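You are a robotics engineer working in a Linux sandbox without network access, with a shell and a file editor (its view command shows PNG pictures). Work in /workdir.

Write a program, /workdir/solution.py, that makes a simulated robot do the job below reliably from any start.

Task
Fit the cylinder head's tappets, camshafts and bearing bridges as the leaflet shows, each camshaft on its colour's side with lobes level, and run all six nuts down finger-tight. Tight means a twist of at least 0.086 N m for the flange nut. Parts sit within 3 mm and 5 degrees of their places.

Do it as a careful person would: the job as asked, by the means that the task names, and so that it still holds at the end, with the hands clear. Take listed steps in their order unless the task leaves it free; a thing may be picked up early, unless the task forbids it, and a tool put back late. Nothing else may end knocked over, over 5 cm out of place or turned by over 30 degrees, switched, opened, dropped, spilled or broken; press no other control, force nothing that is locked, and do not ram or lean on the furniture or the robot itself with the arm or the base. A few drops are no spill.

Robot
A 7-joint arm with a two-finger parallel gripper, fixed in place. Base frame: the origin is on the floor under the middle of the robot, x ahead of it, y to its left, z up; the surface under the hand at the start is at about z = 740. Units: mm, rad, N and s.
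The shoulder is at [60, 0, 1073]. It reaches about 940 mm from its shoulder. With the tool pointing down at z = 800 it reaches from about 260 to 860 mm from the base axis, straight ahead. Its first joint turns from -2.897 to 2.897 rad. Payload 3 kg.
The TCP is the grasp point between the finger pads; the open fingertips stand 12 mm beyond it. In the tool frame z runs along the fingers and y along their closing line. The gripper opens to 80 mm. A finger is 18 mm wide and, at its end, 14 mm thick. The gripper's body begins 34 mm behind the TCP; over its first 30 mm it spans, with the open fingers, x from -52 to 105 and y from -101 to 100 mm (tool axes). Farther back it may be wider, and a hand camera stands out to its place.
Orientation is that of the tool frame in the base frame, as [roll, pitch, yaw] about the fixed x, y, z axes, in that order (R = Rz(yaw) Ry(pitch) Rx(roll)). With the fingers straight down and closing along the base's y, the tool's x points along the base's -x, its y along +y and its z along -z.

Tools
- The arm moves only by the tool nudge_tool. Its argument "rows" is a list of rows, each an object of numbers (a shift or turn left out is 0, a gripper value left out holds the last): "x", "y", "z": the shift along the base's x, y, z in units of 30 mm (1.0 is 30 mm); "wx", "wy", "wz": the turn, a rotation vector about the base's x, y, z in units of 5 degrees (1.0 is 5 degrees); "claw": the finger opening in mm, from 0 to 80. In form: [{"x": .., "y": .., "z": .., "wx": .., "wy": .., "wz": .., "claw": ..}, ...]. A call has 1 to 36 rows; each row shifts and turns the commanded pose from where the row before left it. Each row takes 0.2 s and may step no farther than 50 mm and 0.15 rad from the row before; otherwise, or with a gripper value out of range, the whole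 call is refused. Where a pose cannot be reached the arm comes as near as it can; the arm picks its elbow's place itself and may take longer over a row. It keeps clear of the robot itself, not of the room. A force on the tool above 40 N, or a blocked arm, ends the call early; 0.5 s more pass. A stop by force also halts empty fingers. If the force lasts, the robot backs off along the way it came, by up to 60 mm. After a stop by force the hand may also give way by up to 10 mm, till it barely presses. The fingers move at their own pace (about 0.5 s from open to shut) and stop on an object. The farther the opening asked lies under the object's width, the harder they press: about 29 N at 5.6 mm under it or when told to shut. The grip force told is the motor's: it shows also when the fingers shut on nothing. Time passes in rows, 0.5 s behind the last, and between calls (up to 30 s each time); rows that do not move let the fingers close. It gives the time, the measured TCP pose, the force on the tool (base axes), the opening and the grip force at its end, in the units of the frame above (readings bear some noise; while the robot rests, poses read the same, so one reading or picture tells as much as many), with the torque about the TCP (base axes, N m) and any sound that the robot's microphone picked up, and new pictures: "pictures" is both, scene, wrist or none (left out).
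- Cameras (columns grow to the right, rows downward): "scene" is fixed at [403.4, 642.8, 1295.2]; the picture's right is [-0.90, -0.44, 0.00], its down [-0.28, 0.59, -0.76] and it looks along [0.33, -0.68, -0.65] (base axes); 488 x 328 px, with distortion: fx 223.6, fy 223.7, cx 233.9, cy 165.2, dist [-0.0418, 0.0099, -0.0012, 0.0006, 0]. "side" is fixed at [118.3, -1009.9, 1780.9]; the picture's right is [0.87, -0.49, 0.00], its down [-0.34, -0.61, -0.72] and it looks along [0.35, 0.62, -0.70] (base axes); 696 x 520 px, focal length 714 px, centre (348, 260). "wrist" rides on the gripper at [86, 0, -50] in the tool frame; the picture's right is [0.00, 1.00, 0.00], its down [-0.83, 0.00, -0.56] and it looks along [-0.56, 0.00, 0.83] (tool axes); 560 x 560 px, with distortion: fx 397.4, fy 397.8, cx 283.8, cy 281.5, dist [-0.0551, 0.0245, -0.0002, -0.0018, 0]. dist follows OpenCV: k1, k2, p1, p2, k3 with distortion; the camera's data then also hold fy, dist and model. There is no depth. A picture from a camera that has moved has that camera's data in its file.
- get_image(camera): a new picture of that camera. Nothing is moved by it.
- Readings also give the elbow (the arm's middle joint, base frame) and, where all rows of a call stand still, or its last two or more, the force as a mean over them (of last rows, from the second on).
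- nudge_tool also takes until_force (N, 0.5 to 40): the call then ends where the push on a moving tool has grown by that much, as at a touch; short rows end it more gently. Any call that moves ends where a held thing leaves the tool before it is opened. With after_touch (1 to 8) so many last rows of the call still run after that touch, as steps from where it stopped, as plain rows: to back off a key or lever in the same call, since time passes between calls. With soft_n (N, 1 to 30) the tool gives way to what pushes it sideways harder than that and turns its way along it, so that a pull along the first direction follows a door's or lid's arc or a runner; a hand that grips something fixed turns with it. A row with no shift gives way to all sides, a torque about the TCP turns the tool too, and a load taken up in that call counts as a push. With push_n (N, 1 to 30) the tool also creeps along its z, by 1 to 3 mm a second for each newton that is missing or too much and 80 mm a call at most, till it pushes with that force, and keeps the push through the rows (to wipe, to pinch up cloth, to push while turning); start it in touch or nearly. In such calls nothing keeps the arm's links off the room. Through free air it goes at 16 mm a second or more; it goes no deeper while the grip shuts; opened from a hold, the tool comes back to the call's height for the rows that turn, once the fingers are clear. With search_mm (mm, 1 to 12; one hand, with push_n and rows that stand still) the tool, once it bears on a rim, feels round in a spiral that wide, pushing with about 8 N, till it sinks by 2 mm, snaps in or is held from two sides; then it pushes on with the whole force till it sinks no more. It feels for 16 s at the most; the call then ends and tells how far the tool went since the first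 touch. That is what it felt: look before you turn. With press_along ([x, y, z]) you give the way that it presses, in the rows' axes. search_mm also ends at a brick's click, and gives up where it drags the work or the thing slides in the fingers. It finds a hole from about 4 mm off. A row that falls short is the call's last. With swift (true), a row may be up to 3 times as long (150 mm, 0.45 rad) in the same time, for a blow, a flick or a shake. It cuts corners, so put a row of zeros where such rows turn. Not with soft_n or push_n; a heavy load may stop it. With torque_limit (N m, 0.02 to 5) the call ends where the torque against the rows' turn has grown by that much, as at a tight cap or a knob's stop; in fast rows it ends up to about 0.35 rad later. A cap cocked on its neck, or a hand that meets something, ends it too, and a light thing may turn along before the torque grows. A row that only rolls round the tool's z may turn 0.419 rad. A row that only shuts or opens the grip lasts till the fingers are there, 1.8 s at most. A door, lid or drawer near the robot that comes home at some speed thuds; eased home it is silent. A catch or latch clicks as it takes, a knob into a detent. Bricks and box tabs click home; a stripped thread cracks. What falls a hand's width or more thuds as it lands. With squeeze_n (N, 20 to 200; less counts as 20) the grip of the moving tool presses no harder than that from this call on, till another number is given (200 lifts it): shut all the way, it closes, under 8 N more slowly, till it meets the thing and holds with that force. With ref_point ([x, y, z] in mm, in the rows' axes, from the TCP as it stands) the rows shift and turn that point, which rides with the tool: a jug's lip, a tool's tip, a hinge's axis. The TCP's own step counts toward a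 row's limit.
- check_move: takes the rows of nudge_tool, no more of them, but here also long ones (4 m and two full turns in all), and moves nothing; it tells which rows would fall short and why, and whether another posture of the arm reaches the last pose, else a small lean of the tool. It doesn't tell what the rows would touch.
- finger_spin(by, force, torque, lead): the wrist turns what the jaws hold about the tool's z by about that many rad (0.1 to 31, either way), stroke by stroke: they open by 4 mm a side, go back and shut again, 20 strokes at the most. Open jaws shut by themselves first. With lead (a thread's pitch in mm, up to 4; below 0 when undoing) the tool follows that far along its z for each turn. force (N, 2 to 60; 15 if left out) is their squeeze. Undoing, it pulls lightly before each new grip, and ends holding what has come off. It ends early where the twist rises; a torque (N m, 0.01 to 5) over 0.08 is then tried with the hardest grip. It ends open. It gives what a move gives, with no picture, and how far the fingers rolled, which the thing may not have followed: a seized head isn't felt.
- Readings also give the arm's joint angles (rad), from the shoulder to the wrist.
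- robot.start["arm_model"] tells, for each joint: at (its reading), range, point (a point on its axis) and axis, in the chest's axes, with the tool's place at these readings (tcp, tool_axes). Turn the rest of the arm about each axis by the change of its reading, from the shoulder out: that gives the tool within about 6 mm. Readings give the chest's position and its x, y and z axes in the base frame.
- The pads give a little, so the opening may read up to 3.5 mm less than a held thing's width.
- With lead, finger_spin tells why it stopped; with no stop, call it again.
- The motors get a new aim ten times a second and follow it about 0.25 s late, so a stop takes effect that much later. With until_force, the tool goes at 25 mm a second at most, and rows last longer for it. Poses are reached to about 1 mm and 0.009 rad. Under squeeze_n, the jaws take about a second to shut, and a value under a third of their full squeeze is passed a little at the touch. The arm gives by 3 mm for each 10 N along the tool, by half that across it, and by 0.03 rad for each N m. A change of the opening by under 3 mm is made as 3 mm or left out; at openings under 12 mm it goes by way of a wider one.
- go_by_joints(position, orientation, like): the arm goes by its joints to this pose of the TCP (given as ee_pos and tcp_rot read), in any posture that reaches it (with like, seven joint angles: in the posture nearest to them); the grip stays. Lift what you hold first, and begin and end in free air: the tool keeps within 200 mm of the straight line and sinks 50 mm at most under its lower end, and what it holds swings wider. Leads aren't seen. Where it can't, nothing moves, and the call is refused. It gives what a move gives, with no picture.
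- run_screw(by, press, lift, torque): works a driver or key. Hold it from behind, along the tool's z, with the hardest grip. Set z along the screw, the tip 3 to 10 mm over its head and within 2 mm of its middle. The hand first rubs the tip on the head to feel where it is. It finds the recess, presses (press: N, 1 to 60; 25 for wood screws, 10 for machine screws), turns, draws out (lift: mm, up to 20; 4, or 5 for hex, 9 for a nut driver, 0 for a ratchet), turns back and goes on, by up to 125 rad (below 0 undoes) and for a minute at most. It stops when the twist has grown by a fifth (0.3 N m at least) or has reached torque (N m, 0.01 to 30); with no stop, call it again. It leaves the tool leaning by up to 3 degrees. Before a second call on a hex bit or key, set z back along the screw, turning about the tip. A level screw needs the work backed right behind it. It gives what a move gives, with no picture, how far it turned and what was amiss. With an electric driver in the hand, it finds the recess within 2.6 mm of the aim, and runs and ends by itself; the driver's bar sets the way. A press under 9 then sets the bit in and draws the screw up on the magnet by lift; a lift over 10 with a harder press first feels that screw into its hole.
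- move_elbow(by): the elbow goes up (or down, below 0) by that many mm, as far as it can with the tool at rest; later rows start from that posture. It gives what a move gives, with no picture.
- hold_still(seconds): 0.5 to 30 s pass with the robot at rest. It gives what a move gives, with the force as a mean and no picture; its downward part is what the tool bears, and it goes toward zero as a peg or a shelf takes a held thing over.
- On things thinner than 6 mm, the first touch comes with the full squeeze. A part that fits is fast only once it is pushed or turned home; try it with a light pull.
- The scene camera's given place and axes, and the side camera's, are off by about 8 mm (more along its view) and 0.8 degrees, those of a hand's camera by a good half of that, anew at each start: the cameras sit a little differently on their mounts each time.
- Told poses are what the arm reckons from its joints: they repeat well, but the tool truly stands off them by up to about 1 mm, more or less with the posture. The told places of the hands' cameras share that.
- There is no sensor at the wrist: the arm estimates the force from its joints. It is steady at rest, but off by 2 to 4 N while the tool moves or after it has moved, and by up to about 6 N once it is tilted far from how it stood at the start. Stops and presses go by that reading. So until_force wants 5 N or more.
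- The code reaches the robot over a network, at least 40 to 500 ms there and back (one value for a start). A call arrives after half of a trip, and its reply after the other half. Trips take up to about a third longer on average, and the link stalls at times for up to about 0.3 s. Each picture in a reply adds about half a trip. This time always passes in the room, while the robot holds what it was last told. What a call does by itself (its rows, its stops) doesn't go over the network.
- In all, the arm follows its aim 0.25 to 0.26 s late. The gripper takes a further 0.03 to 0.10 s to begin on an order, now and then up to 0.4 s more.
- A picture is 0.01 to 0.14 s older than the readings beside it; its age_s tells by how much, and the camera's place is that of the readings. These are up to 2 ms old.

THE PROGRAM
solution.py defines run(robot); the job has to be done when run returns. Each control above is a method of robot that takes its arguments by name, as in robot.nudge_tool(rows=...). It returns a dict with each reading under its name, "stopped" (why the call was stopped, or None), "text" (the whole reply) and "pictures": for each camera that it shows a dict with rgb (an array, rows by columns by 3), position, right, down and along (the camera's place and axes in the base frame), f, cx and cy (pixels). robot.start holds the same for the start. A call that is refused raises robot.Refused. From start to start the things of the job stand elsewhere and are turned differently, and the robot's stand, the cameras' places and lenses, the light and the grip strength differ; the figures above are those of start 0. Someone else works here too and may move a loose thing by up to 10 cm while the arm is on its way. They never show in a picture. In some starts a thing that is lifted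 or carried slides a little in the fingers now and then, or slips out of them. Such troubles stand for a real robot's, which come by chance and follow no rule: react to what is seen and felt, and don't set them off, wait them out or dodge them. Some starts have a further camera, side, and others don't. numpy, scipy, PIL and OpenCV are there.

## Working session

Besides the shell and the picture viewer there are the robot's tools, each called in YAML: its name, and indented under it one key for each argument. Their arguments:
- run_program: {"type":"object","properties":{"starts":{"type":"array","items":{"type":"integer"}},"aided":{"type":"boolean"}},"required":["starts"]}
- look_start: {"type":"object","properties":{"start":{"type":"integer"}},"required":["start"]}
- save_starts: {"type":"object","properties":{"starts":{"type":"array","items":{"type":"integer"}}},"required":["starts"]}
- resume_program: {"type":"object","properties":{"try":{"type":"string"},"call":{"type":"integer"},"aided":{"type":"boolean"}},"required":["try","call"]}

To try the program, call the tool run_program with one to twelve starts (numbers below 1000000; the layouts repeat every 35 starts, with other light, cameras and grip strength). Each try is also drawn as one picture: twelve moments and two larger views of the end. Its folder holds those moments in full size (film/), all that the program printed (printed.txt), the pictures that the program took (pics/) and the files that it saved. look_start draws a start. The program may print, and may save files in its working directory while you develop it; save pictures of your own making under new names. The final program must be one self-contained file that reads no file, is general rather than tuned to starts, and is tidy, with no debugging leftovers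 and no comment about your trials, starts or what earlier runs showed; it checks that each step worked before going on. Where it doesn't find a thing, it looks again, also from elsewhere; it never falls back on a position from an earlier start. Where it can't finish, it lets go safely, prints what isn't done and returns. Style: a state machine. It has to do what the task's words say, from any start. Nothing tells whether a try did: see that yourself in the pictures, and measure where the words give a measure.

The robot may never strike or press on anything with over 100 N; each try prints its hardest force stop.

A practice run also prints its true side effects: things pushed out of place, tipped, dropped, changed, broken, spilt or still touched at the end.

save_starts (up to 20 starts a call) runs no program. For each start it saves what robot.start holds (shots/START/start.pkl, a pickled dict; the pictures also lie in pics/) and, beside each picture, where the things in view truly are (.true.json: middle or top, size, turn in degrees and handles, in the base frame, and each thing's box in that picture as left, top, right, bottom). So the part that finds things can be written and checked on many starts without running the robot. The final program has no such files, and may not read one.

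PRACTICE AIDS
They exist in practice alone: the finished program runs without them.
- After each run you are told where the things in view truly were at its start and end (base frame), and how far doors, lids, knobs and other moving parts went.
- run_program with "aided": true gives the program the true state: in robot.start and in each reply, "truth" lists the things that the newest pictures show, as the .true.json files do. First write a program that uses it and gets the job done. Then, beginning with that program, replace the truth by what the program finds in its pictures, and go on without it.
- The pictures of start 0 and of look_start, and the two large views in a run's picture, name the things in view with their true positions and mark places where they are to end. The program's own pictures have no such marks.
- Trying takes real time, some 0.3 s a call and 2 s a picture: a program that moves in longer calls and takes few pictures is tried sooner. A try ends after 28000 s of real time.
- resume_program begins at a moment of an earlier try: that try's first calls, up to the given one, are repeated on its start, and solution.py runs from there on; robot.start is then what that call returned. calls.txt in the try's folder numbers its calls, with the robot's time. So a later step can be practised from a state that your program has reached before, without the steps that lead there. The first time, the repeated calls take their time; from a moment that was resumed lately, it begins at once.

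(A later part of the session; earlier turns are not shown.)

```bash
cd /workdir && cat src/d_arm.py dev/x_cam.py build.py
```

```text
# ---------------------------------------------------------------- the arm and the room round it

DOWN = turn(np.pi * Y)


def hand(yaw, pitch=0.0, roll=0.0):
    """The tool pointing down with its camera looking towards yaw. A positive pitch lifts the camera's side."""
    return turn(yaw * Z) @ turn(np.array([roll, pitch, 0])) @ DOWN


def attitude(pose):
    """Yaw, pitch and roll of a tool pose, as `hand` takes them."""
    upright = pose @ DOWN
    quaternion = Rotation.from_matrix(upright[:3, :3]).as_quat()
    yaw = 2 * np.arctan2(quaternion[2], quaternion[3])
    roll, pitch, _ = turn_of(turn(-yaw * Z) @ upright)
    return wrap(yaw), pitch, roll


WRIST_JOINT = skin([Prism(ring(70, corners=12), -60, 0)], 12)


@cache
def hand_points(opening):
    fingers, body, wrist = hand_shape(opening)
    return np.r_[skin(fingers, 4), skin(body, 8), skin(wrist, 12)]


class Terrain:
    """How high things stand at each place on the bench."""

    CELL = 2.0

    def __init__(self, bodies):
        """`bodies` are the corners of convex bodies."""
        spread = np.concatenate(bodies or [X[None]])[:, :2]
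        self.origin = spread.min(0) - 30
        self.heights = np.full(((np.ptp(spread, axis=0) + 60) / self.CELL).astype(int), TABLE - 1, np.float32)
        self.grown = {0: self.heights}
        layers = []
        for corners in bodies:
            levels = np.linspace(corners[:, 2].mean(), corners[:, 2].max(), 6)
            layers += [(top, corners[corners[:, 2] >= bottom]) for bottom, top in zip([0, *levels[1:-1]], levels[1:])]
        for top, corners in sorted(layers, key=lambda layer: layer[0]):
            outline = cv2.convexHull(np.ascontiguousarray(self.cells(corners)[:, ::-1]))
            cv2.fillConvexPoly(self.heights, outline, float(top))

    def cells(self, points):
        cells = np.rint((points[..., :2] - self.origin) / self.CELL).astype(np.int32)
        return np.clip(cells, 0, np.array(self.heights.shape, np.int32) - 1)

    def height(self, points, berth=0):
        if berth not in self.grown:
            disc = cv2.getStructuringElement(cv2.MORPH_ELLIPSE, (2 * int(berth / self.CELL) + 1,) * 2)
            self.grown[berth] = cv2.dilate(self.heights, disc)
        cells = self.cells(points)
        return self.grown[berth][cells[..., 0], cells[..., 1]]

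    def headroom(self, points, berth):
        """How far points could sink before they come onto something that is within `berth` sideways."""
        return (points[:, 2] - self.height(points, berth)).min()

    def in_sight(self, point, eye):
        line = point + np.linspace(0, 1, 150)[1:, None] * (eye - point)
        return self.headroom(line[norm(line - point, axis=1) > 22], 2) > 0


class Arm:
    """Moves the tool between poses and keeps the pose last asked for."""

    LONGEST, SHORTEST = 714, 222

    def __init__(self, robot):
        self.robot, self.reply = robot, robot.start
        self.shoulder = (np.array(robot.start['chest position'])
                         + np.array(robot.start['arm_model']['point'][0]) @ np.array(robot.start['chest axes']))
        self.aim = self.measured()

    def measured(self):
        rotation = Rotation.from_euler('xyz', self.reply['tcp_rot'])
        return shift(*self.reply['ee_pos']) @ turn(rotation.as_rotvec())

    @property
    def opening(self):
        return self.reply['gripper_width']

    def twist(self, pose):
        """How far the last joint is from the middle of its range at a pose."""
        return wrap(attitude(pose)[0] - heading(at(pose) - self.shoulder) - 45 * DEG)

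    def wrist(self, pose):
        """Where the forearm ends at a pose."""
        axis = pose[:3, 2]
        behind = at(pose) - 207 * axis
        return behind + 88 * unit(np.cross(axis, np.cross(self.shoulder - behind, axis)))

    def stretch(self, pose):
        return norm(self.wrist(pose) - self.shoulder)

    def bulk(self, pose, points):
        """The tool's `points` at a pose, with those of the wrist joint."""
        return np.r_[carried(pose, points), self.wrist(pose) + WRIST_JOINT]

    def strain(self, pose):
        """0 at an easy pose, growing towards the arm's limits, and infinite beyond them."""
        stretch, twist = self.stretch(pose), abs(self.twist(pose))
        if not self.SHORTEST < stretch < self.LONGEST or twist > 148 * DEG:
            return np.inf
        return (max(0, stretch - self.LONGEST + 25) / 25 + max(0, self.SHORTEST + 60 - stretch) / 60
                + max(0, twist / DEG - 120) / 28)

    @staticmethod
    def rows(start, poses, stride, swing):
        rows = []
        for pose in poses:
            way, rotation = at(pose) - at(start), turn_of(pose @ inv(start))
            count = int(max(norm(way) / stride, norm(rotation) / swing)) + 1
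            steps = np.r_[way / 30, rotation / (5 * DEG)] / count
            rows += [dict(zip(('x', 'y', 'z', 'wx', 'wy', 'wz'), map(float, steps))) for _ in range(count)]
            start = pose
        return rows

    def reaches(self, poses):
        """Asks the robot whether it can go through these poses."""
        poses = poses[::-(1 + len(poses) // 30)][::-1]
        return not self.robot.check_move(rows=self.rows(self.aim, poses, 4000, 1.5)).get('would fall short')

    def follow(self, poses, stride=30, claw=None, **options):
        """Goes through poses by rows of at most `stride`. Returns whether it came to the last one."""
        rows = self.rows(self.aim, poses, stride, 0.145)
        if claw is not None:
            rows[0]['claw'] = float(claw)
        self.aim = poses[-1]
        for first in range(0, len(rows), 36):
            self.reply = self.robot.nudge_tool(rows=rows[first:first + 36], **options)
            if self.reply['stopped']:
                break
        there = self.measured()
        if self.reply['stopped'] or not alike(there, self.aim, 6, 0.04):
            self.aim = there
            return False
        return True

    def feel(self, goal, force, stride, enough):
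        """Goes straight to a pose, or till it touches something. Returns how far short of the pose it stays.

        A touch farther off than `enough` is tried again, as the arm's estimate of the force may err.
        """
        short = norm(at(goal) - at(self.aim))
        for _ in range(3):
            if self.follow([goal], stride, until_force=force):
                return 0.0
            before, short = short, norm(at(goal) - at(self.aim))
            if short < enough or before - short < 1.5 or 'left the tool' in (self.reply['stopped'] or ''):
                break
        return short

    def settle(self, goal):
        """Takes out what the tool has stayed off a pose, unless something is in the way."""
        error = at(goal) - at(self.measured())
        if norm(error) > 0.8:
            self.follow([shift(*error) @ self.aim], 2, until_force=6)

    def rise(self, height, stride=30, **options):
        return self.follow([shift(z=height) @ self.aim], stride, **options)

    def grip(self, opening):
        self.reply = self.robot.nudge_tool(rows=[{'claw': float(opening)}])
        return self.opening

    def press(self, force, **options):
        self.reply = self.robot.nudge_tool(rows=[{'z': 0.0}] * 5, push_n=force, press_along=[0, 0, -1], **options)
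        self.aim = self.measured()

    def spin(self, **options):
        """Turns what is between the fingers, stroke by stroke. Returns how far they have rolled."""
        self.reply = self.robot.finger_spin(**options)
        self.aim = self.measured()
        return self.reply['fingers rolled']

    def skewed(self):
        """Whether the elbow has drifted so far to one side that it hampers the arm."""
        return abs(self.reply['joint angles'][2]) > 1.0

    def square_up(self, terrain, points):
        """Goes up into free air, and there brings the elbow back over the line from the shoulder to the hand."""
        bearing = heading(at(self.aim) - self.shoulder)
        free = flat(*self.shoulder[:2], TABLE + 450, bearing) @ shift(450) @ hand(45 * DEG)
        way = self.route(free, terrain, points)
        if way and self.follow(way):
            posture = [float(bearing), 0.0, 0.0, 2.0, 0.0, 1.1, self.reply['joint angles'][6]]
            with suppress(self.robot.Refused):
                self.reply = self.robot.go_by_joints(
                    position=self.reply['ee_pos'], orientation=self.reply['tcp_rot'], like=posture)
                self.aim = self.measured()

    def route(self, goal, terrain, points):
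        """A way to a goal on which `points` (in the tool's frame) keep clear of the terrain, or None."""
        def spread(pose):
            out = at(pose) - self.shoulder
            return np.array([norm(out[:2]), heading(out), at(pose)[2], self.twist(pose), *attitude(pose)[1:]])

        def gathered(radius, bearing, z, twist, pitch, roll):
            position = self.shoulder + radius * np.array([np.cos(bearing), np.sin(bearing), 0])
            return shift(*position[:2], z) @ hand(twist + bearing + 45 * DEG, pitch, roll)

        first, last = spread(self.aim), spread(goal)
        change = np.abs(last - first)
        length = norm(at(goal) - at(self.aim)) + 120 * (change[1] + change[3:].sum())
        shares = np.linspace(0, 1, 3 + int(length / 10))[:, None]
        least, ways = min(self.SHORTEST, self.stretch(self.aim), self.stretch(goal)) - 15, []
        for inward in (0, 70, 150, -70):
            way = first + shares * (last - first)
            way[:, 0] -= inward * np.sin(np.pi * shares[:, 0])
            berths = np.where(np.minimum(shares, 1 - shares)[:, 0] * length < 15, 4, 14)
            way[:, 2] += [max(0, 12 - terrain.headroom(self.bulk(gathered(*stop), points), berth))
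                          for stop, berth in zip(way, berths)]
            slopes = 1.2 * length * np.abs(shares - shares.T)
            way[:, 2] = (ndimage.maximum_filter1d(way[:, 2], 3) - slopes).max(1)
            poses = [gathered(*stop) for stop in way]
            if all(least < self.stretch(pose) < self.LONGEST + 4 for pose in poses):
                ways.append((way[:, 2].max() + abs(inward), inward, poses))
                if way[:, 2].max() < max(first[2], last[2]) + 60:
                    break
        return self.thinned(min(ways)[2] + [goal]) if ways else None

    def thinned(self, poses):
        """Leaves out the poses that lie on the straight way between their neighbours."""
        track = np.array([np.r_[at(pose), 100 * pose[:3, 0], 100 * pose[:3, 2]] for pose in [self.aim] + poses])
        kept, start = [], 0
        for end in range(2, len(track)):
            chord, between = track[end] - track[start], track[start + 1:end] - track[start]
            aside = between - np.clip(between @ chord / (chord @ chord + 1e-9), 0, 1)[:, None] * chord
            if norm(aside, axis=1).max() > 3:
                start = end - 1
                kept.append(poses[start - 1])
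        return kept + poses[-1:]


_survey = Job.survey
def _survey2(self):
    s = _survey(self)
    for seat in self.bench.seats:
        if seat.step < 4: seat.filled = True
    return s
Job.survey = _survey2
_carry = Job.carry
_mh = Job.measure_held
def _mh2(self, view):
    _mh(self, view)
    if self.move.part.kind.rolls_in_seat: note('wrench', self.arm.reply['force'], np.array(self.arm.reply['ft_torque']) @ view.tool[:3, :3] * 1000, self.arm.reply['gripper_force'], ' '.join(f"{t['name'][0]}{t['tilt']}" for t in _truth[0] or () if 'camshaft' in t['name']))
Job.measure_held = _mh2
_insp = Job.inspect
_forced = []
def _insp2(self):
    s = _insp(self)
    if self.step in (5, None) or s is State.WITHDRAW:
        for seat in self.bench.seats:
            tag = (seat.kind.name, self.step if s is not State.WITHDRAW else 9)
            if seat.kind.rolls_in_seat and seat.filled and tag not in _forced and (s is State.WITHDRAW) == ('red' in tag[0]):
                _forced.append(tag); seat.filled = False; self.step = 4
                self.bench.loose.append(Part(seat.kind, self.bench.head @ seat.pose, score=3, seat=seat))
                return State.CHOOSE
    return s
Job.inspect = _insp2
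import sys, glob, re
dev = len(sys.argv) > 1
text = ''.join(open(f).read().rstrip('\n') + '\n\n\n' for f in sorted(glob.glob('/workdir/src/[a-y]_*.py'))).rstrip('\n') + '\n'
if dev:
    text += open('/workdir/dev/hooks.py').read() + f'LAST_STEP = {sys.argv[1]}\n' + ''.join(open(f).read() for f in sys.argv[2:])
else:
    text = ''.join(l for l in text.splitlines(True) if not l.rstrip().endswith('#dev'))
compile(text, 'solution.py', 'exec')
open('/workdir/solution.py', 'w').write(text)
print(len(text.splitlines()), 'lines')
```

```bash
cd /workdir && for s in 373 356; do echo "=== $s"; ./n 016_start$s 0 9999 150 | grep -vE "^ *[0-9.]+ (cal|seen|guess|head|settled|down) " | head -70; done
```

```text
=== 373
50 # 0 cal
50 # 1 cal
50 # 2 cal
50 # 3 cal
50 # 4 cal
50 # 5 survey
50 # 6 survey
50 # 7 survey
50 # 8 survey
50 # 9 survey
50 # 10 survey
50 have blue camshaft 1 [271. 57.]0.76
50 have red camshaft 1 [256. 130.]0.85
50 have bridge 3 [-160. -107.]1.53 [-358. -105.]1.53 [-289. -95.]1.46 [-466. -243.]1.15 [87. 268.]1.10
50 have blue tappet 4 [-290. 168.]1.58 [-287. 37.]1.55 [-151. 45.]1.52 [-335. 109.]1.51
50 have red tappet 4 [-370. 32.]1.60 [-380. 213.]1.55 [-203. 39.]1.50 [-188. 112.]1.49
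50 have nut 6 [258. -108.]1.42 [309. -118.]1.39 [161. -147.]1.36 [260. -196.]1.34 [211. -94.]1.29 [148. -31.]1.18
50 move bridge [-160.3 -107.1 -89. ] drag c10.5 [116.6 -0. 0. ] -> aside 0.0 [-129. -169.7 -89. ] [116.6 -0. 0. ]
81 peek q0.92 [2.5 -1.1 0. ][0. 0. 0.3]
81 # 11 peek
87 grip 17.80 28.60
104 # 12 again
104 # 13 again
104 # 14 again
104 have bridge 3 [-358. -105.]1.53 [-466. -243.]1.15 [87. 268.]1.10 [-288. -95.]1.55 [-132. -169.]1.51 [-311. -242.]1.15
104 have blue tappet 0 [-290. 168.]1.58 [-287. 37.]1.55 [-151. 45.]1.52 [-335. 109.]1.51
104 have red tappet 0 [-370. 32.]1.60 [-380. 213.]1.55 [-203. 39.]1.50 [-188. 112.]1.49
104 leads 
104 move blue camshaft [271.4 57.1 -58.3] fit c2.1 [-168.1 -0. -0. ] -> [0. 40. 24.] [-180. -0. 0.]
115 peek q0.78 [-0.9 -0.4 -0.3][0.2 0. 0. ]
115 # 15 peek
122 grip 37.70 29.10
125 held blue camshaft q0.83 [0.4 -0.4 -1.3][0.7 0.4 -0.2] w 37.70
125 # 16 held
125 wrench [-1.3, -0.7, -4.5] [161. 165.5 279.4] 29.20 b1 r1
130 held blue camshaft q0.73 [0.4 -0.4 -1.3][0.8 0.3 -0.2] w 37.70
130 # 17 held
130 wrench [-0.2, 0.8, -5.5] [10.6 -110.7 48.2] 28.40 b0 r1
130 align [1.6 0.8 1.7][0. 0.3 0.3] 1.83
130 # 18 align
132 held blue camshaft q0.78 [0.4 -0.4 -1.3][0.9 0.3 -0.2] w 37.70
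132 # 19 held
132 wrench [-0.3, 1.4, -4.3] [-130.2 -8.5 -19.5] 29.00 b0 r1
132 align [-0.7 0.1 0.2][0.1 0. -0.3] 0.69
132 # 20 align
134 held blue camshaft q0.77 [0.4 -0.4 -1.3][0.8 0.3 -0.2] w 37.70
134 # 21 held
134 wrench [0.0, 1.2, -4.9] [-100.1 -39.8 -19.8] 29.10 b0 r1
134 align [0.8 -0.9 0. ][-0.2 0.1 0.2] 1.09
134 # 22 align
136 held blue camshaft q0.76 [0.4 -0.4 -1.3][0.9 0.3 -0.2] w 37.70
136 # 23 held
136 wrench [0.2, 1.6, -5.5] [-110.4 -48.3 -60.6] 29.10 b0 r1
136 align [-0.4 -0. -0.2][-0.1 -0.3 -0.3] 0.49
136 # 24 align
140 insert gap -0.15 [0.2 0.6 0.2][0.1 0.1 -0.1] [0.7, -1.2, -0.4]
144 verify blue camshaft q0.82 [0.3 -0. -0.1][0.1 -0. 0. ] b0
144 # 25 verify
144 move red camshaft [256. 129.7 -58.3] fit c3.9 [-168. -0. -18.] -> [0. -40. 24.] [-180. -0. -18.]
148 peek q0.77 [-0.7 -0.2 -0.3][-0.2 -0. -0. ]
148 # 26 peek
155 grip 37.00 28.80
157 held red camshaft q0.81 [0.2 -0.4 -0.7][0.6 0.3 -0.2] w 37.00
157 # 27 held
157 wrench [0.9, 2.7, -8.0] [-41.6 -52.6 132.7] 29.00 b0 r0
163 held red camshaft q0.75 [0. -0.4 -0.3][-3.3 -6.4 -0.3] w 36.60
163 # 28 held
163 wrench [0.3, 0.4, -6.4] [-129.5 180.5 7.5] 28.70 b0 r7
163 align [1.9 1. 1.9][4.1 6.6 0.1] 2.66
163 # 29 align
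=== 356
56 # 0 cal
56 # 1 cal
56 # 2 cal
56 # 3 cal
56 # 4 cal
56 # 5 survey
56 # 6 survey
56 # 7 survey
56 # 8 survey
56 # 9 survey
56 # 10 survey
56 have blue camshaft 1 [267. 32.]0.81
56 have red camshaft 1 [284. 103.]0.84
56 have bridge 3 [-352. -136.]1.58 [-283. -100.]1.50 [-165. -103.]1.47 [-216. 475.]1.15
56 have blue tappet 4 [-369. -12.]1.62 [-365. 161.]1.60 [-282. 49.]1.57 [-152. 108.]1.50
56 have red tappet 4 [-385. 70.]1.55 [-214. 94.]1.54 [-207. 36.]1.53 [-155. 28.]1.49
56 have nut 6 [189. -197.]1.43 [264. -170.]1.40 [382. -117.]1.37 [291. -101.]1.36 [169. -97.]1.34 [195. -146.]1.34
56 move bridge [-164.9 -103.5 -89. ] drag c10.5 [65.3 -0. -0. ] -> aside 0.0 [-144.2 -159.8 -89. ] [110.2 -0. -0. ]
89 peek q0.91 [-0.2 0.3 0.2][0. 0. -0.1]
89 # 11 peek
95 grip 17.80 24.00
115 # 12 again
115 # 13 again
115 # 14 again
115 have bridge 3 [-216. 475.]1.15 [-352. -136.]1.59 [-283. -99.]1.55 [-144. -160.]1.52
115 have blue tappet 0 [-369. -12.]1.62 [-365. 161.]1.60 [-282. 49.]1.57 [-152. 108.]1.50
115 have red tappet 0 [-385. 70.]1.55 [-214. 94.]1.54 [-207. 36.]1.53 [-155. 28.]1.49
115 leads 
115 move blue camshaft [266.7 31.5 -58.3] fit c1.1 [121.6 -0. 0. ] -> [0. 40. 24.] [-180. -0. -0.]
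125 peek q0.76 [0.2 -0.1 -0.3][0.9 0. 0.1]
125 # 15 peek
133 grip 37.60 24.10
135 held blue camshaft q0.81 [0.4 -0.1 -0.8][-0.4 0.1 -0.3] w 37.60
135 # 16 held
135 wrench [0.8, -0.8, -7.5] [-307.7 -339.7 36.6] 24.40 b0 r1
141 held blue camshaft q0.79 [0.4 -0.1 -0.8][-0.7 0.1 -0.3] w 37.60
141 # 17 held
141 wrench [0.8, 0.2, -6.1] [-156.4 -211.6 -7.8] 24.20 b0 r1
141 align [-1.1 0.9 0.1][0.3 0.3 0. ] 1.46
141 # 18 align
144 held blue camshaft q0.80 [0.4 -0.1 -0.8][-0.6 0.1 -0.3] w 37.60
144 # 19 held
144 wrench [0.2, -1.5, -6.2] [-8.4 -303.3 63.4] 23.50 b0 r1
144 align [0.8 -0.1 0.3][-0.1 -0.3 0. ] 0.83
144 # 20 align
146 held blue camshaft q0.77 [0.4 -0.1 -0.8][-0.5 0. -0.3] w 37.60
146 # 21 held
146 wrench [-0.1, -0.5, -4.7] [-57.4 -237.7 144.2] 23.70 b1 r1
146 align [-0.7 -0.2 -0.3][-0.4 0.2 -0.1] 0.73
146 # 22 align
148 held blue camshaft q0.77 [0.4 -0.1 -0.8][-0.4 0. -0.3] w 37.60
148 # 23 held
148 wrench [1.2, -1.1, -7.3] [-122. -401.4 133.3] 24.20 b0 r1
148 align [0.3 -0.5 -0.5][-0. 0.1 -0.1] 0.59
148 # 24 align
152 insert gap -0.19 [0. 0.5 0.2][0.2 0.2 0.1] [0.6, -0.9, -1.6]
156 verify blue camshaft q0.82 [-0.4 0. -0.3][0.3 0. 0.1] b0
156 # 25 verify
156 move red camshaft [283.8 103.5 -58.3] fit c3.1 [121.6 -0. -12. ] -> [0. -40. 24.] [-180. -0. -12.]
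161 peek q0.79 [0. 0.1 -0.5][-0.3 -0. 0.1]
161 # 26 peek
168 grip 37.40 23.80
171 held red camshaft q0.76 [0.1 -0. -0.4][0.4 -0.2 0.2] w 37.40
171 # 27 held
171 wrench [0.2, -1.4, -6.5] [-125.8 -158.6 196.8] 24.30 b0 r0
176 held red camshaft q0.76 [0.2 -0. -0.4][0.4 -0.2 0.1] w 37.40
176 # 28 held
176 wrench [0.4, -0.3, -5.9] [-239.9 -40.4 -54.8] 23.90 b0 r0
176 align [-0.4 0.7 -0.4][-0.1 -0.2 -0.1] 0.82
176 # 29 align
```

```bash
cd /workdir && echo 373; ./n 016_start373 163 9999 150 | grep -vE "^ *[0-9.]+ (cal|seen|guess|head|settled|have|#) " | head -50; echo 356;  ./n 016_start356 176 9999 150 | grep -E "move|verify .*cam|level|held .*cam|LOST|MISS|insert|peek"| grep -v '#' | head -70
```

```text
373
163 held red camshaft q0.75 [0. -0.4 -0.3][-3.3 -6.4 -0.3] w 36.60
163 wrench [0.3, 0.4, -6.4] [-129.5 180.5 7.5] 28.70 b0 r7
163 align [1.9 1. 1.9][4.1 6.6 0.1] 2.66
165 held red camshaft q0.76 [-0. -0.4 -0.2][-3.2 -6.5 -0.2] w 36.60
165 wrench [1.1, 0.4, -6.1] [-89.6 -63.5 -6.3] 28.90 b0 r0
165 align [0.4 -0.4 -0.7][-0.2 0.4 0.3] 0.41
169 insert gap -0.67 [0.2 0.7 0.5][0.1 0.2 -0. ] [0.0, -1.6, -0.1]
173 verify red camshaft q0.85 [-0.1 0. 0. ][-34.2 -0.1 -0.1] b0 r34
173 LOST red camshaft [2.1 -40.3 95.4]
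187 squared [0.778, -0.363, 0.115, 2.143, 0.047, 1.354, -0.826]
191 leads q0.68 s2.51 [-0. -40. 23.] t35
232 examined q0.64 s2.49 [-0. -39.8 23.9] t36 | q0.18 s1.33 [-3.3 -50.3 30.7] t90 | q0.16 s1.29 [10.6 -47.6 28.5] t149
292 leads 
292 move red camshaft [-0. -39.8 23.9] aside c8.9 [0.1 0.2 -6. ] -> aside 6 [385. -35. -79.5] [-0.8 3.9 24. ]
310 peek q0.80 [0.8 -0.6 -0.5][0.4 0.1 -0. ]
315 down 0.00 [0.3 -0.7 0.9][0.4 -0.1 0.1]
317 grip 21.50 28.90
319 held red camshaft q0.62 [-0.1 -0.6 0.9][-1.9 0.4 -0.1] w 21.50
319 wrench [-0.9, 0.8, -6.8] [18.8 76.6 163.4] 29.10 b0 r34
325 held red camshaft q0.55 [-0.3 -0.6 1. ][-2.4 0.6 -0.1] w 21.50
325 wrench [-1.5, 0.7, -7.3] [9.1 -59.7 -12.4] 29.50 b0 r8
330 set down [0.4 -0.7 -0.1][0. -0.2 -0.1] [0.4, 0.8, -4.4]
334 examined 
370 leads q0.42 s1.94 [384. -25. -82.] t34 | q0.18 s1.27 [375. -26. -73.] t63
370 examined 
409 examined q0.29 s1.81 [382. -26.3 -60.6] t63 | q0.23 s1.68 [393.9 -26.9 -64.6] t93
447 leads q0.60 s2.35 [384. -26. -82.] t31 | q0.16 s1.25 [389. -27. -71.] t87 | q0.16 s1.27 [375. -27. -70.] t118
447 examined 
484 examined q0.25 s1.30 [388.1 -26.8 -66.5] t88
495 examined q0.72 s2.66 [383.7 -26.2 -79.6] t31
495 move red camshaft [383.7 -26.2 -79.6] aside c17.9 [178.2 -3.9 -14.9] -> aside 22 [385. -35. -79.5] [179.2 -3.9 -24. ]
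523 peek q0.76 [-0.4 -0.1 -0.3][0.1 0.1 0. ]
528 down 0.00 [-0. -0.2 -0.2][0.2 0.2 -0. ]
529 grip 21.50 29.80
531 held red camshaft q0.71 [0.1 -0.3 0.2][0.3 -1. -0.1] w 21.50
531 wrench [-0.1, 1.1, -6.6] [-120.6 -73.4 215.1] 28.70 b0 r32
534 held red camshaft q0.72 [0.2 -0.4 0.3][-0. -1.4 -0.1] w 21.50
534 wrench [1.0, 1.6, -6.5] [-187.4 -164.9 191.6] 29.10 b0 r23
538 set down [0.1 0.1 -0.2][-0. 0. -0.1] [0.8, 1.6, -2.9]
541 examined 
356
176 held red camshaft q0.76 [0.2 -0. -0.4][0.4 -0.2 0.1] w 37.40
178 held red camshaft q0.75 [0.2 -0. -0.4][0.2 -0.2 0.1] w 37.40
181 held red camshaft q0.76 [0.2 -0. -0.4][0.2 -0.3 0.1] w 37.40
183 held red camshaft q0.76 [0.2 -0. -0.4][0.2 -0.2 0.1] w 37.40
187 insert gap -0.28 [0.5 0.8 0.1][0.2 0. 0. ] [2.1, -1.6, -0.4]
191 verify red camshaft q0.83 [0. 0. -0.3][0.4 0.1 0. ] b0 r0
194 verify blue camshaft q0.80 [-0.3 0.1 -0.3][-0.2 0. 0. ] b0 r0
197 verify red camshaft q0.79 [0.1 0. -0.4][-0.8 0.1 0. ] b0 r0
197 move blue camshaft [-0. 40. 24.] roll c2.5 [135.1 -0. 0. ] -> [0. 40. 24.] [-180. -0. -0.]
199 peek q0.84 [0.1 0. -0.1][-0.5 0. 0. ]
207 held blue camshaft q0.81 [-1. 0.1 -0.6][1.4 0. -0. ] w 21.60
207 level 0.75 b0 r0
213 verify blue camshaft q0.80 [-0.3 0.1 -0.3][-0.4 0. 0.1] b0 r0
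215 verify blue camshaft q0.81 [-0.3 0.1 -0.4][-0.5 0. 0.1] b0 r0
218 verify red camshaft q0.79 [0.1 0. -0.4][-0.5 0.1 0. ] b0 r0
218 move bridge [-352.5 -135.8 -89. ] fit c1.1 [-153.6 -0. -0. ] -> [0. 0. 35.] [90. -0. 0.]
223 peek q0.70 [-0.5 0.1 0.1][0. 0. -0.1]
245 insert gap 2.44 [0.5 0.1 -2.4][0. -0. 0.3] [2.0, -0.5, 0.5]
248 move bridge [-283.4 -99.3 -89. ] fit c1.0 [40.6 -0. 0. ] -> [100. 0. 35.] [90. -0. 0.]
252 peek q0.91 [-0.4 -0.2 0. ][0. 0. -0.1]
274 insert gap 2.37 [0.7 -0.1 -2.4][-0. -0.2 0. ] [1.3, 0.2, 0.1]
277 move bridge [-143.5 -160.1 -89. ] fit c1.9 [65.3 -0. 0. ] -> [-100. 0. 35.] [90. -0. 0.]
281 peek q0.93 [-0.3 0.3 0.3][0. 0. -0.1]
301 insert gap 2.15 [0.8 0.1 -2.1][0.1 -0.2 0. ] [1.2, -0.4, -0.9]
308 verify blue camshaft q0.79 [-0.4 0.1 -0.1][-0.6 -0.1 0.1] b0 r0
311 verify red camshaft q0.81 [0.1 0.1 -0.2][-0.4 -0. 0.1] b0 r0
```

```bash
cd /workdir && awk '$1>=305' runs/016_start356/notes.txt | grep -v '#' | cut -c1-140 | head -30; echo; echo 377; grep -E "move|LOST|MISS|no way|GIVEUP|SEARCH" runs/016_start377/notes.txt | sed 's/  */ /g' | cut -c1-150; for s in 355 380 142 377; do echo $s; grep -E "level|verify .*cam" runs/016_start$s/notes.txt | grep -v '#' | sed 's/  */ /g' | cut -c1-100; done
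```

```text
308 head q0.50 [ 0.3 -0.2  0.2][ 0.  0. -0.]
308 verify blue camshaft q0.79 [-0.4  0.1 -0.1][-0.6 -0.1  0.1] b0 r0
311 head q0.64 [ 0.1 -0.   0. ][ 0.  0. -0.]
311 verify red camshaft q0.81 [ 0.1  0.1 -0.2][-0.4 -0.   0.1] b0 r0
311 == CHOOSE
311 == SEARCH
346   have bridge 0 [-216.  475.]1.15
346   have blue tappet 0 [-369.  -12.]1.62 [-365.  161.]1.60 [-282.   49.]1.57 [-152.  108.]1.50
346   have red tappet 0 [-385.   70.]1.55 [-214.   94.]1.54 [-207.   36.]1.53 [-155.   28.]1.49
346   leads 
346 == EXAMINE
346 == CHOOSE
346 == SEARCH
393   have bridge 0 [-216.  475.]1.15
393   have blue tappet 0 [-369.  -12.]1.62 [-365.  161.]1.60 [-282.   49.]1.57 [-152.  108.]1.50
393   have red tappet 0 [-385.   70.]1.55 [-214.   94.]1.54 [-207.   36.]1.53 [-155.   28.]1.49
393   leads 
393 == EXAMINE
393 == CHOOSE
393 == SEARCH
436   have bridge 0 [-216.  475.]1.15
436   have blue tappet 0 [-369.  -12.]1.62 [-365.  161.]1.60 [-282.   49.]1.57 [-152.  108.]1.50
436   have red tappet 0 [-385.   70.]1.55 [-214.   94.]1.54 [-207.   36.]1.53 [-155.   28.]1.49
436   leads 
436 == EXAMINE
436 == CHOOSE
436 == WITHDRAW

377
52 move blue camshaft [260.4 57.4 -58.3] fit c1.1 [124. -0. -0.] -> [ 0. 40. 24.] [-180. -0. -0.]
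111 move red camshaft [274.2 129.9 -58.3] fit c0.7 [124. -0. 0.] -> [ 0. -40. 24.] [-180. -0. -0.]
143 move blue camshaft [ 0. 40. 24.] roll c2.5 [135. -0. -0.] -> [ 0. 40. 24.] [-180. -0. -0.]
162 move bridge [-370.9 -87.3 -89. ] fit c1.3 [-156.7 -0. -0. ] -> [ 0. 0. 35.] [90. -0. -0.]
191 move bridge [-275.9 -132.7 -89. ] fit c1.0 [42.3 -0. -0. ] -> [100. 0. 35.] [90. -0. -0.]
220 == SEARCH
243 == SEARCH
278 == SEARCH
355
107 verify blue camshaft q0.84 [-0.3 -0. -0. ][ 0.7 -0.1 -0. ] b1
136 verify red camshaft q0.84 [-0.2 -0. -0.1][ 0.9 -0.1 -0. ] b1 r1
138 verify blue camshaft q0.87 [-0.3 -0.1 -0. ][ 0.5 -0.1 -0. ] b1 r1
141 verify red camshaft q0.87 [-0.2 0. -0.1][ 0.5 -0.1 0. ] b1 r1
190 level 1.19 b1 r1
197 verify blue camshaft q0.88 [-0.3 -0. -0. ][-0.5 -0.1 -0. ] b0 r1
199 verify blue camshaft q0.86 [-0.3 -0. 0.1][-0.3 -0.2 -0. ] b0 r1
201 verify red camshaft q0.87 [-0.2 0. -0.1][ 0.4 -0.1 0. ] b0 r1
294 verify blue camshaft q0.80 [-0.5 -0. 0. ][-0.4 -0.2 0. ] b0 r1
297 verify red camshaft q0.82 [-0.3 -0. -0.1][ 0.5 -0.1 0. ] b0 r1
306 level 1.46 b0 r1
311 verify red camshaft q0.83 [-0.4 -0. -0.1][ 0.5 -0. 0. ] b0 r0
313 verify blue camshaft q0.80 [-0.5 -0.1 0.1][-0.7 -0.2 0. ] b0 r0
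316 verify red camshaft q0.83 [-0.3 -0. -0.1][ 0. -0.1 0. ] b0 r0
380
110 verify blue camshaft q0.82 [ 0.7 0. -0.3][1.1 0. 0. ] b0
146 verify red camshaft q0.77 [-0.5 -0. -0.1][0.1 0. 0. ] b0 r0
148 verify blue camshaft q0.80 [ 0.6 0. -0.4][0.2 0.1 0. ] b0 r0
151 verify red camshaft q0.81 [-0.5 0. -0.3][-0.5 0.1 0.1] b0 r0
202 level 0.34 b0 r0
207 verify blue camshaft q0.85 [ 0.6 0.1 -0.4][-0.2 0.1 0.1] b0 r0
209 verify blue camshaft q0.80 [ 0.6 0. -0.4][-0. 0. 0.1] b0 r0
211 verify red camshaft q0.82 [-0.6 0. -0.3][-0.2 0.1 0. ] b0 r0
331 verify blue camshaft q0.77 [ 0.4 0.1 -0.3][-0.2 0.1 0.1] b0 r0
333 verify red camshaft q0.78 [-0.6 0. -0.2][0.1 0.1 0.1] b0 r0
343 level 0.48 b0 r0
348 verify red camshaft q0.78 [-0.8 0. -0.4][-0.6 0.2 0. ] b0 r0
351 verify blue camshaft q0.80 [ 0.5 0.1 -0.3][ 0. -0. 0.1] b0 r0
353 verify red camshaft q0.77 [-0.7 0.1 -0.2][-0.5 0.2 0.1] b0 r0
142
104 verify blue camshaft q0.79 [-0.3 -0. 0. ][-0. -0.1 0. ] b0
132 verify red camshaft q0.82 [-0.4 -0. -0.4][-0.5 0. 0. ] b0 r0
134 verify blue camshaft q0.84 [-0.4 -0. -0.2][-0.4 -0. 0.1] b0 r0
136 verify red camshaft q0.81 [-0.4 -0. -0.4][-0.3 -0. 0. ] b0 r0
145 level 1.16 b1 r0
150 verify blue camshaft q0.80 [-0.5 0. -0.3][-1.2 0.1 0.1] b1 r0
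152 verify blue camshaft q0.84 [-0.6 -0. -0.2][-0.8 0. 0.1] b1 r0
154 verify red camshaft q0.80 [-0.4 -0. -0.4][-0.5 0. 0. ] b1 r0
306 verify blue camshaft q0.78 [-0.9 -0. -0.1][-1.1 -0. 0.1] b1 r0
308 verify red camshaft q0.76 [-0.5 -0. -0.2][-0.5 0.1 0. ] b1 r0
316 level 0.37 b1 r0
320 verify red camshaft q0.75 [-0.5 -0. -0.3][0. 0. 0.1] b1 r0
322 verify blue camshaft q0.78 [-1. -0.1 -0. ][-0.7 0. 0.1] b1 r0
324 verify red camshaft q0.79 [-0.6 0. -0.2][-0.2 0.1 0.1] b1 r0
377
111 verify blue camshaft q0.68 [ 0.3 0.1 -0.3][ 0.8 -0.1 0.1] b0
139 verify red camshaft q0.65 [-0.5 0.1 -0.1][-0.3 0.1 0. ] b0 r0
141 verify blue camshaft q0.70 [ 0.3 0.1 -0.4][ 0.4 -0.1 0.1] b0 r0
143 verify red camshaft q0.65 [-0.7 0. -0.6][-0.8 0.2 0. ] b0 r0
153 level 1.38 b1 r0
158 verify blue camshaft q0.69 [ 0.2 0.1 -0.6][-0.6 0.1 0.1] b0 r0
160 verify blue camshaft q0.70 [ 0.4 0.1 -0.3][-0.3 -0.1 0.1] b0 r0
162 verify red camshaft q0.69 [-0.7 0. -0.6][-0.5 0.2 0. ] b0 r0
```

```bash
cd /workdir && sed -n 38,68p src/f_bench.py; cat src/b_shapes.py | sed -n 60,144p; cat dev/t_plan.py; cat dev/x_drop2.py
```

```text
    def lacks(self, kind):
        return len(self.candidates(kind)) < self.wanted(kind)

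    def fitted(self, but=None):
        """The head with what is in it, as (shape, pose) pairs."""
        return [(HEAD, self.head)] + [(seat.kind.shape, self.head @ seat.pose)
                                      for seat in self.seats if seat.filled and seat is not but]

    def terrain(self, but=None, near=None):
        placed = self.fitted() + [(part.kind.shape, part.pose) for part in self.loose if part is not but]
        if near is not None:
            placed = placed[:1] + [(shape, pose) for shape, pose in placed[1:] if norm(at(pose) - near) < shape.radius + 280]
        racks = [body for pose in self.racks.values() for body in corners_of(RACK, pose)]
        return Terrain(self.others + racks + [body for shape, pose in placed for body in corners_of(shape.solids, pose)])

    def update(self, views, centre, half):
        """Replaces what was known of the loose parts in a square by what the pictures show there."""
        blinds = [carried(self.head, HEAD_BULK)]
        found, gone = [], []
        fixed = Terrain([body for body in self.others if body[:, 2].max() > self.level + 60] + blinds)
        for kind in (kind for kind in KINDS if self.wanted(kind)):
            plan = Plan(views, (*centre[:2], self.level + kind.rest + kind.face), half, kind.step, blinds)
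            gone += [part for part in self.loose if part.kind is kind and not part.fallen
                     and plan.covers(at(part.pose), kind.shape.radius / 2)]
            for score, pose in plan.seek(kind.shape, shift(z=self.level + kind.rest), kind.yaws, self.wanted(kind) + 4):
                if score > kind.score and fixed.height(at(pose)) < self.level + 5:
                    found.append(Part(kind, pose, score))
        self.loose = [part for part in self.loose if part not in gone]
        for part in sorted(found, key=lambda part: -part.score - part.kind.shape.radius / 60):
            if not any(overlap(part, other) for other in self.loose):
            block(-100, 100, -92, 92, -80, -25), block(-112, 112, -88, 88, -100, -90),
            block(-110, -72, -116, 116, -100, -90), block(72, 110, -116, 116, -100, -90)]
    curves = [wall.rim(WALL_TOP, 7) for wall in walls]
    curves += [circle(11.2, 0, 4, x) for x in (-50, 50)]
    spots = {'dark': []}
    for colour, y in SIDES.items():
        curves += [circle(BUCKET[colour] + 0.5, -1.1, 4, x, y) for x in BORES]
        spots['dark'] += [dots(8, 0, x, y) for x in BORES]
        label = np.sign(y) * 73.45
        curves += [trace(lifted(oblong(x - 34, x + 34, label - 7.5, label + 7.5), 0.3), 6) for x in (-50, 50)]
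        spots[colour] = [np.array([[x, label + dy, 0] for x in (-78, -72, -28, -22, 22, 28, 72, 78)
                                   for dy in (-4, 4)])]
    return Shape('head', studs + walls + saddles + body, curves, studs, spots, 4)


def tappet_shape(colour):
    radius = BUCKET[colour]
    body = Prism(ring(radius), -13, 13)
    curves = [circle(6, 13.3, 1.5), circle(radius - 2.7, 13.3, 1.8)] + [circle(radius, z, 3) for z in (-1.7, 1.3)]
    curves += [circle(radius - 0.15, z, 3) for z in (-12.85, 12.85)]
    spots = {colour: [dots(3.5, 13.3)], 'grey': [dots(radius - 4.8, 13.3)]}
    return Shape(colour + ' tappet', [body], curves, [body], spots, 3)


def camshaft_shape(colour):
    def length(outline, x0, x1):
        return Prism(outline, x0, x1, ALONG_X)

    shaft = length(ring(11), -111.3, 112.5)
    collar, hub = length(ring(16), -88.6, -85), length(ring(16), -128, -111.3)
    sprocket = length(ring(28.5), -132, -127)
    lobes = [length(hull(ring(15), ring(7, np.sign(x) * 16, 0, 24)), x - 6, x + 6) for x in BORES]
    curves = [solid.rim(end, 4) for solid in lobes + [collar] for end in (solid.z0, solid.z1)]
    curves += [hub.rim(hub.z1, 4), shaft.rim(shaft.z1, 4)]
    curves += [traced_in(ALONG_X, circle(11.1, x, 4)) for x in (-58, -42, 42, 58)]
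    spots = {colour: [carried(ALONG_X, dots(11.2, x)) for x in (-54, -50, -46, 46, 50, 54)]}
    return Shape(colour + ' camshaft', [shaft, collar, hub, sprocket] + lobes, curves,
                 [shaft, hub] + lobes, spots, 3.5)


def bridge_shape():
    body = Prism(hull(ring(9, 0, -71, 32), ring(9, 0, 71, 32)), -11, 11)
    curves = [body.rim(11, 3)] + [circle(4.6, 11, 1.2, 0, y) for y in STUDS]
    spots = {'grey': [np.array([[x, y, 11] for x in (-5, 5) for y in range(-60, 61, 10)])]}
    return Shape('bridge', [body], curves, (), spots)


def band_shape():
    """One of the two coloured bands of a camshaft."""
    shaft = Prism(ring(11), -13, 13, ALONG_Y)
    return Shape('band', [shaft], [traced_in(ALONG_Y, circle(11.1, y, 2)) for y in (-8, 8)], [shaft])


def eye_shape():
    """The top of one of the two ends of a bridge, round its hole."""
    end = np.r_[[(-9, 14)], ring(9, 0, -2, 16)[8:], [(9, -2), (9, 14)]]
    curves = [trace(lifted(end, 0), 2, False), circle(4.6, 0, 1.5)]
    return Shape('eye', [Prism(end, -22, 0)], curves)


def nut_shape():
    hexagon, flange = Prism(ring(7.55, corners=6), -4.5, 6), Prism(ring(8.45), -6, -4.5)
    curves = [hexagon.rim(6, 1.2), circle(4.25, 6, 1.5), flange.rim(-6, 1.5)]
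    spots = {'dark': [dots(5.5, 6), dots(2, 6)], 'wood': [dots(15, -6)]}
    return Shape('nut', [hexagon, flange], curves, [hexagon], spots, 1.5)


def hand_shape(opening):
    half = opening / 2
    fingers = [Prism(hull(oblong(s * half, s * (half + 14), -9, 12), oblong(s * (half + 8), s * (half + 27), -40, -34)),
                     -9.5, 9.5, ALONG_X) for s in (-1, 1)]
    body = [Prism(hull(oblong(-40, -34, -21, 21), oblong(-105, -85, -32, 32)), -102, 102, ALONG_Y),
            Prism(hull([(-51, 96), (-68, 121), (-93, 104), (-76, 78)]), -22, 22, ALONG_Y),
            Prism(hull([(-68, 90), (-82, 96), (-114, 35), (-98, 30)]), -8, 8, ALONG_Y), block(-53, -28, -22, 22, -92, -52)]
    wrist = [Prism(hull(ring(46, corners=12), oblong(-38, 38, -118, 0)), -160, -104), Prism(ring(52, corners=12), -270, -160)]
    return fingers, body, wrist


HEAD, BRIDGE, NUT, BAND, EYE = head_shape(), bridge_shape(), nut_shape(), band_shape(), eye_shape()
TAPPETS = {colour: tappet_shape(colour) for colour in SIDES}
CAMSHAFTS = {colour: camshaft_shape(colour) for colour in SIDES}
HEAD_BULK = block(-110, 110, -88, 88, -100, WALL_TOP + 2).corners
RACK = [block(-114, 112, -26, 26, -42, -30)] + [block(x - 8, x + 8, -26, 26, -42, -1) for x in (-101, 100)]


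from core import *
H,TR=pickle.load(open('dev/lay.pkl','rb'))
class R: pass
def build(s):
    r=R(); r.start=pickle.load(open(f'shots/{s}/start.pkl','rb')); arm=Arm(r)
    yaw=heading(H[s][:,0]); loc=carried(turn(-yaw*Z),at(H[s])); loc[:2]=np.round(loc[:2]/25)*25; loc[2]=840; head=flat(*carried(turn(yaw*Z),loc),yaw)
    b=Bench(arm,head)
    for t in TR[s]:
        n=t['name']; k=TAPPET_KINDS['blue' if 'wide' in n else 'red'] if 'tappet' in n else CAMSHAFT_KINDS[n.split()[0]] if 'cam' in n else BRIDGE_KIND if 'bridge' in n else NUT_KIND
        p=flat(*t['centre'][:2],740+k.rest,t['yaw']*DEG)@shift(12 if 'cam' in n else 0); b.loose.append(Part(k,p))
        if 'cam' in n: b.racks[k]=p
    return b
if __name__=='__main__':
  for s in map(int,sys.argv[1:]):
    b=build(s); out=[]; t=time.time()
    for it in range(30):
        op=[x for x in b.seats if not x.filled]
        if not op: break
        seats=[x for x in op if x.step==op[0].step]; parts=[p for p in b.loose if any(p.kind is x.kind for x in seats)]
        m=b.best_move(seats) if parts else None
        if m is None:
            if parts: out.append(f'STUCK {parts[0].kind.name} {[carried(inv(b.head),at(p.pose))[:2].round() for p in parts]}')
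            for x in seats: x.filled=True
            b.loose=[p for p in b.loose if p not in parts]; continue
        a=np.array(attitude(m.pick))/DEG
        if m.cost>14: out.append(f"{m.part.kind.name}{carried(inv(b.head),at(m.part.pose))[:2].round()} c{m.cost:.1f} p{a[1]:.0f} r{a[2]:.0f} y{at(m.grasp.tool)[1]:.0f} "+('' if m.seat else 'ASIDE '+m.grasp.use))
        k=m.part.kind
        if 'cam' in k.name and (m.cost>3 or not m.grasp.bulge): out.append(f'CAM c{m.cost:.1f} b{m.grasp.bulge:.1f} r{a[2]:.0f}')
        ov=shift(z=k.peek)@m.pick
        if b.arm.route(ov,b.terrain(),hand_points(round(k.to_take(m.grasp)))) is None: out.append(f'NOWAY pick {k.name} {b.arm.stretch(ov):.0f}')
        lo=min(b.arm.stretch(ov),b.arm.stretch(shift(z=k.peek)@m.place))
        if lo<215: out.append(f'low {k.name} {lo:.0f}')
        b.arm.aim=shift(z=k.peek-15)@m.pick; b.loose.remove(m.part)
        if m.grasp.use not in('drag','push') and b.arm.route(shift(z=k.entry+7 if m.seat else 20)@m.place,b.terrain(),np.r_[hand_points(round(k.width+m.grasp.bulge)),carried(m.held,k.shape.skin)]) is None: out.append(f'NOWAY place {k.name}')
        if m.seat: m.seat.filled=True
        else: m.part.pose=m.place@m.held; b.loose.append(m.part)
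        b.arm.aim=shift(z=k.peek)@m.place
    if out: print(s,round(time.time()-t),'; '.join(out)[:420],flush=True)

DROP = {'tappet': 0.6, 'camshaft': 0.8, 'bridge': 0.8, 'nut': 0.7}
class Dropper(Job):
    def __init__(self, robot):
        super().__init__(robot); self.rng = np.random.default_rng(int(abs(robot.start['ee_pos'][1]) * 10) + SEED); self.done = set()
    def carry(self):
        move, arm, kind = self.move, self.arm, self.move.part.kind
        key = (kind.name, self.bench.wanted(kind))
        if not move.seat or key in self.done: return super().carry()
        self.done.add(key)
        if self.rng.uniform() > DROP[kind.name.split()[-1]]: return super().carry()
        arm.rise(kind.peek - 15, 10)
        if not self.holds(): return self.lost()
        goal = shift(z=kind.entry + 7) @ move.goal @ inv(move.held)
        points = np.r_[hand_points(round(arm.opening)), carried(move.held, kind.shape.skin)]
        way = arm.route(goal, self.bench.terrain(), points)
        rows = arm.rows(arm.aim, way, 30, 0.145)
        n = int(self.rng.uniform(0.0, 0.8) ** 2 * len(rows))
        rows = rows[:n + 3]; rows[n]['claw'] = kind.width + 12.0
        for i in range(0, len(rows), 36): arm.reply = self.robot.nudge_tool(rows=rows[i:i + 36])
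        arm.aim = arm.measured()
        note('DROP', kind.name)
        return self.lost()
    def fasten(self):
        if QUICK:
            self.arm.spin(by=7, force=20, torque=TORQUE, lead=THREAD); self.arm.rise(40, 15); return self.fitted()
        return super().fasten()
    def choose(self):
        s = super().choose()
        if s is State.WITHDRAW:
            note('GIVEUP', [(x.kind.name, x.failures) for x in self.bench.next_seats()], self.setbacks, self.searches)
            for seat in self.bench.next_seats(): seat.filled = True
            self.searches = self.setbacks = 0
            return State.CHOOSE
        return s
def run(robot):
    watch(robot)
    Dropper(robot).run()
SEED, QUICK = 0, True
```

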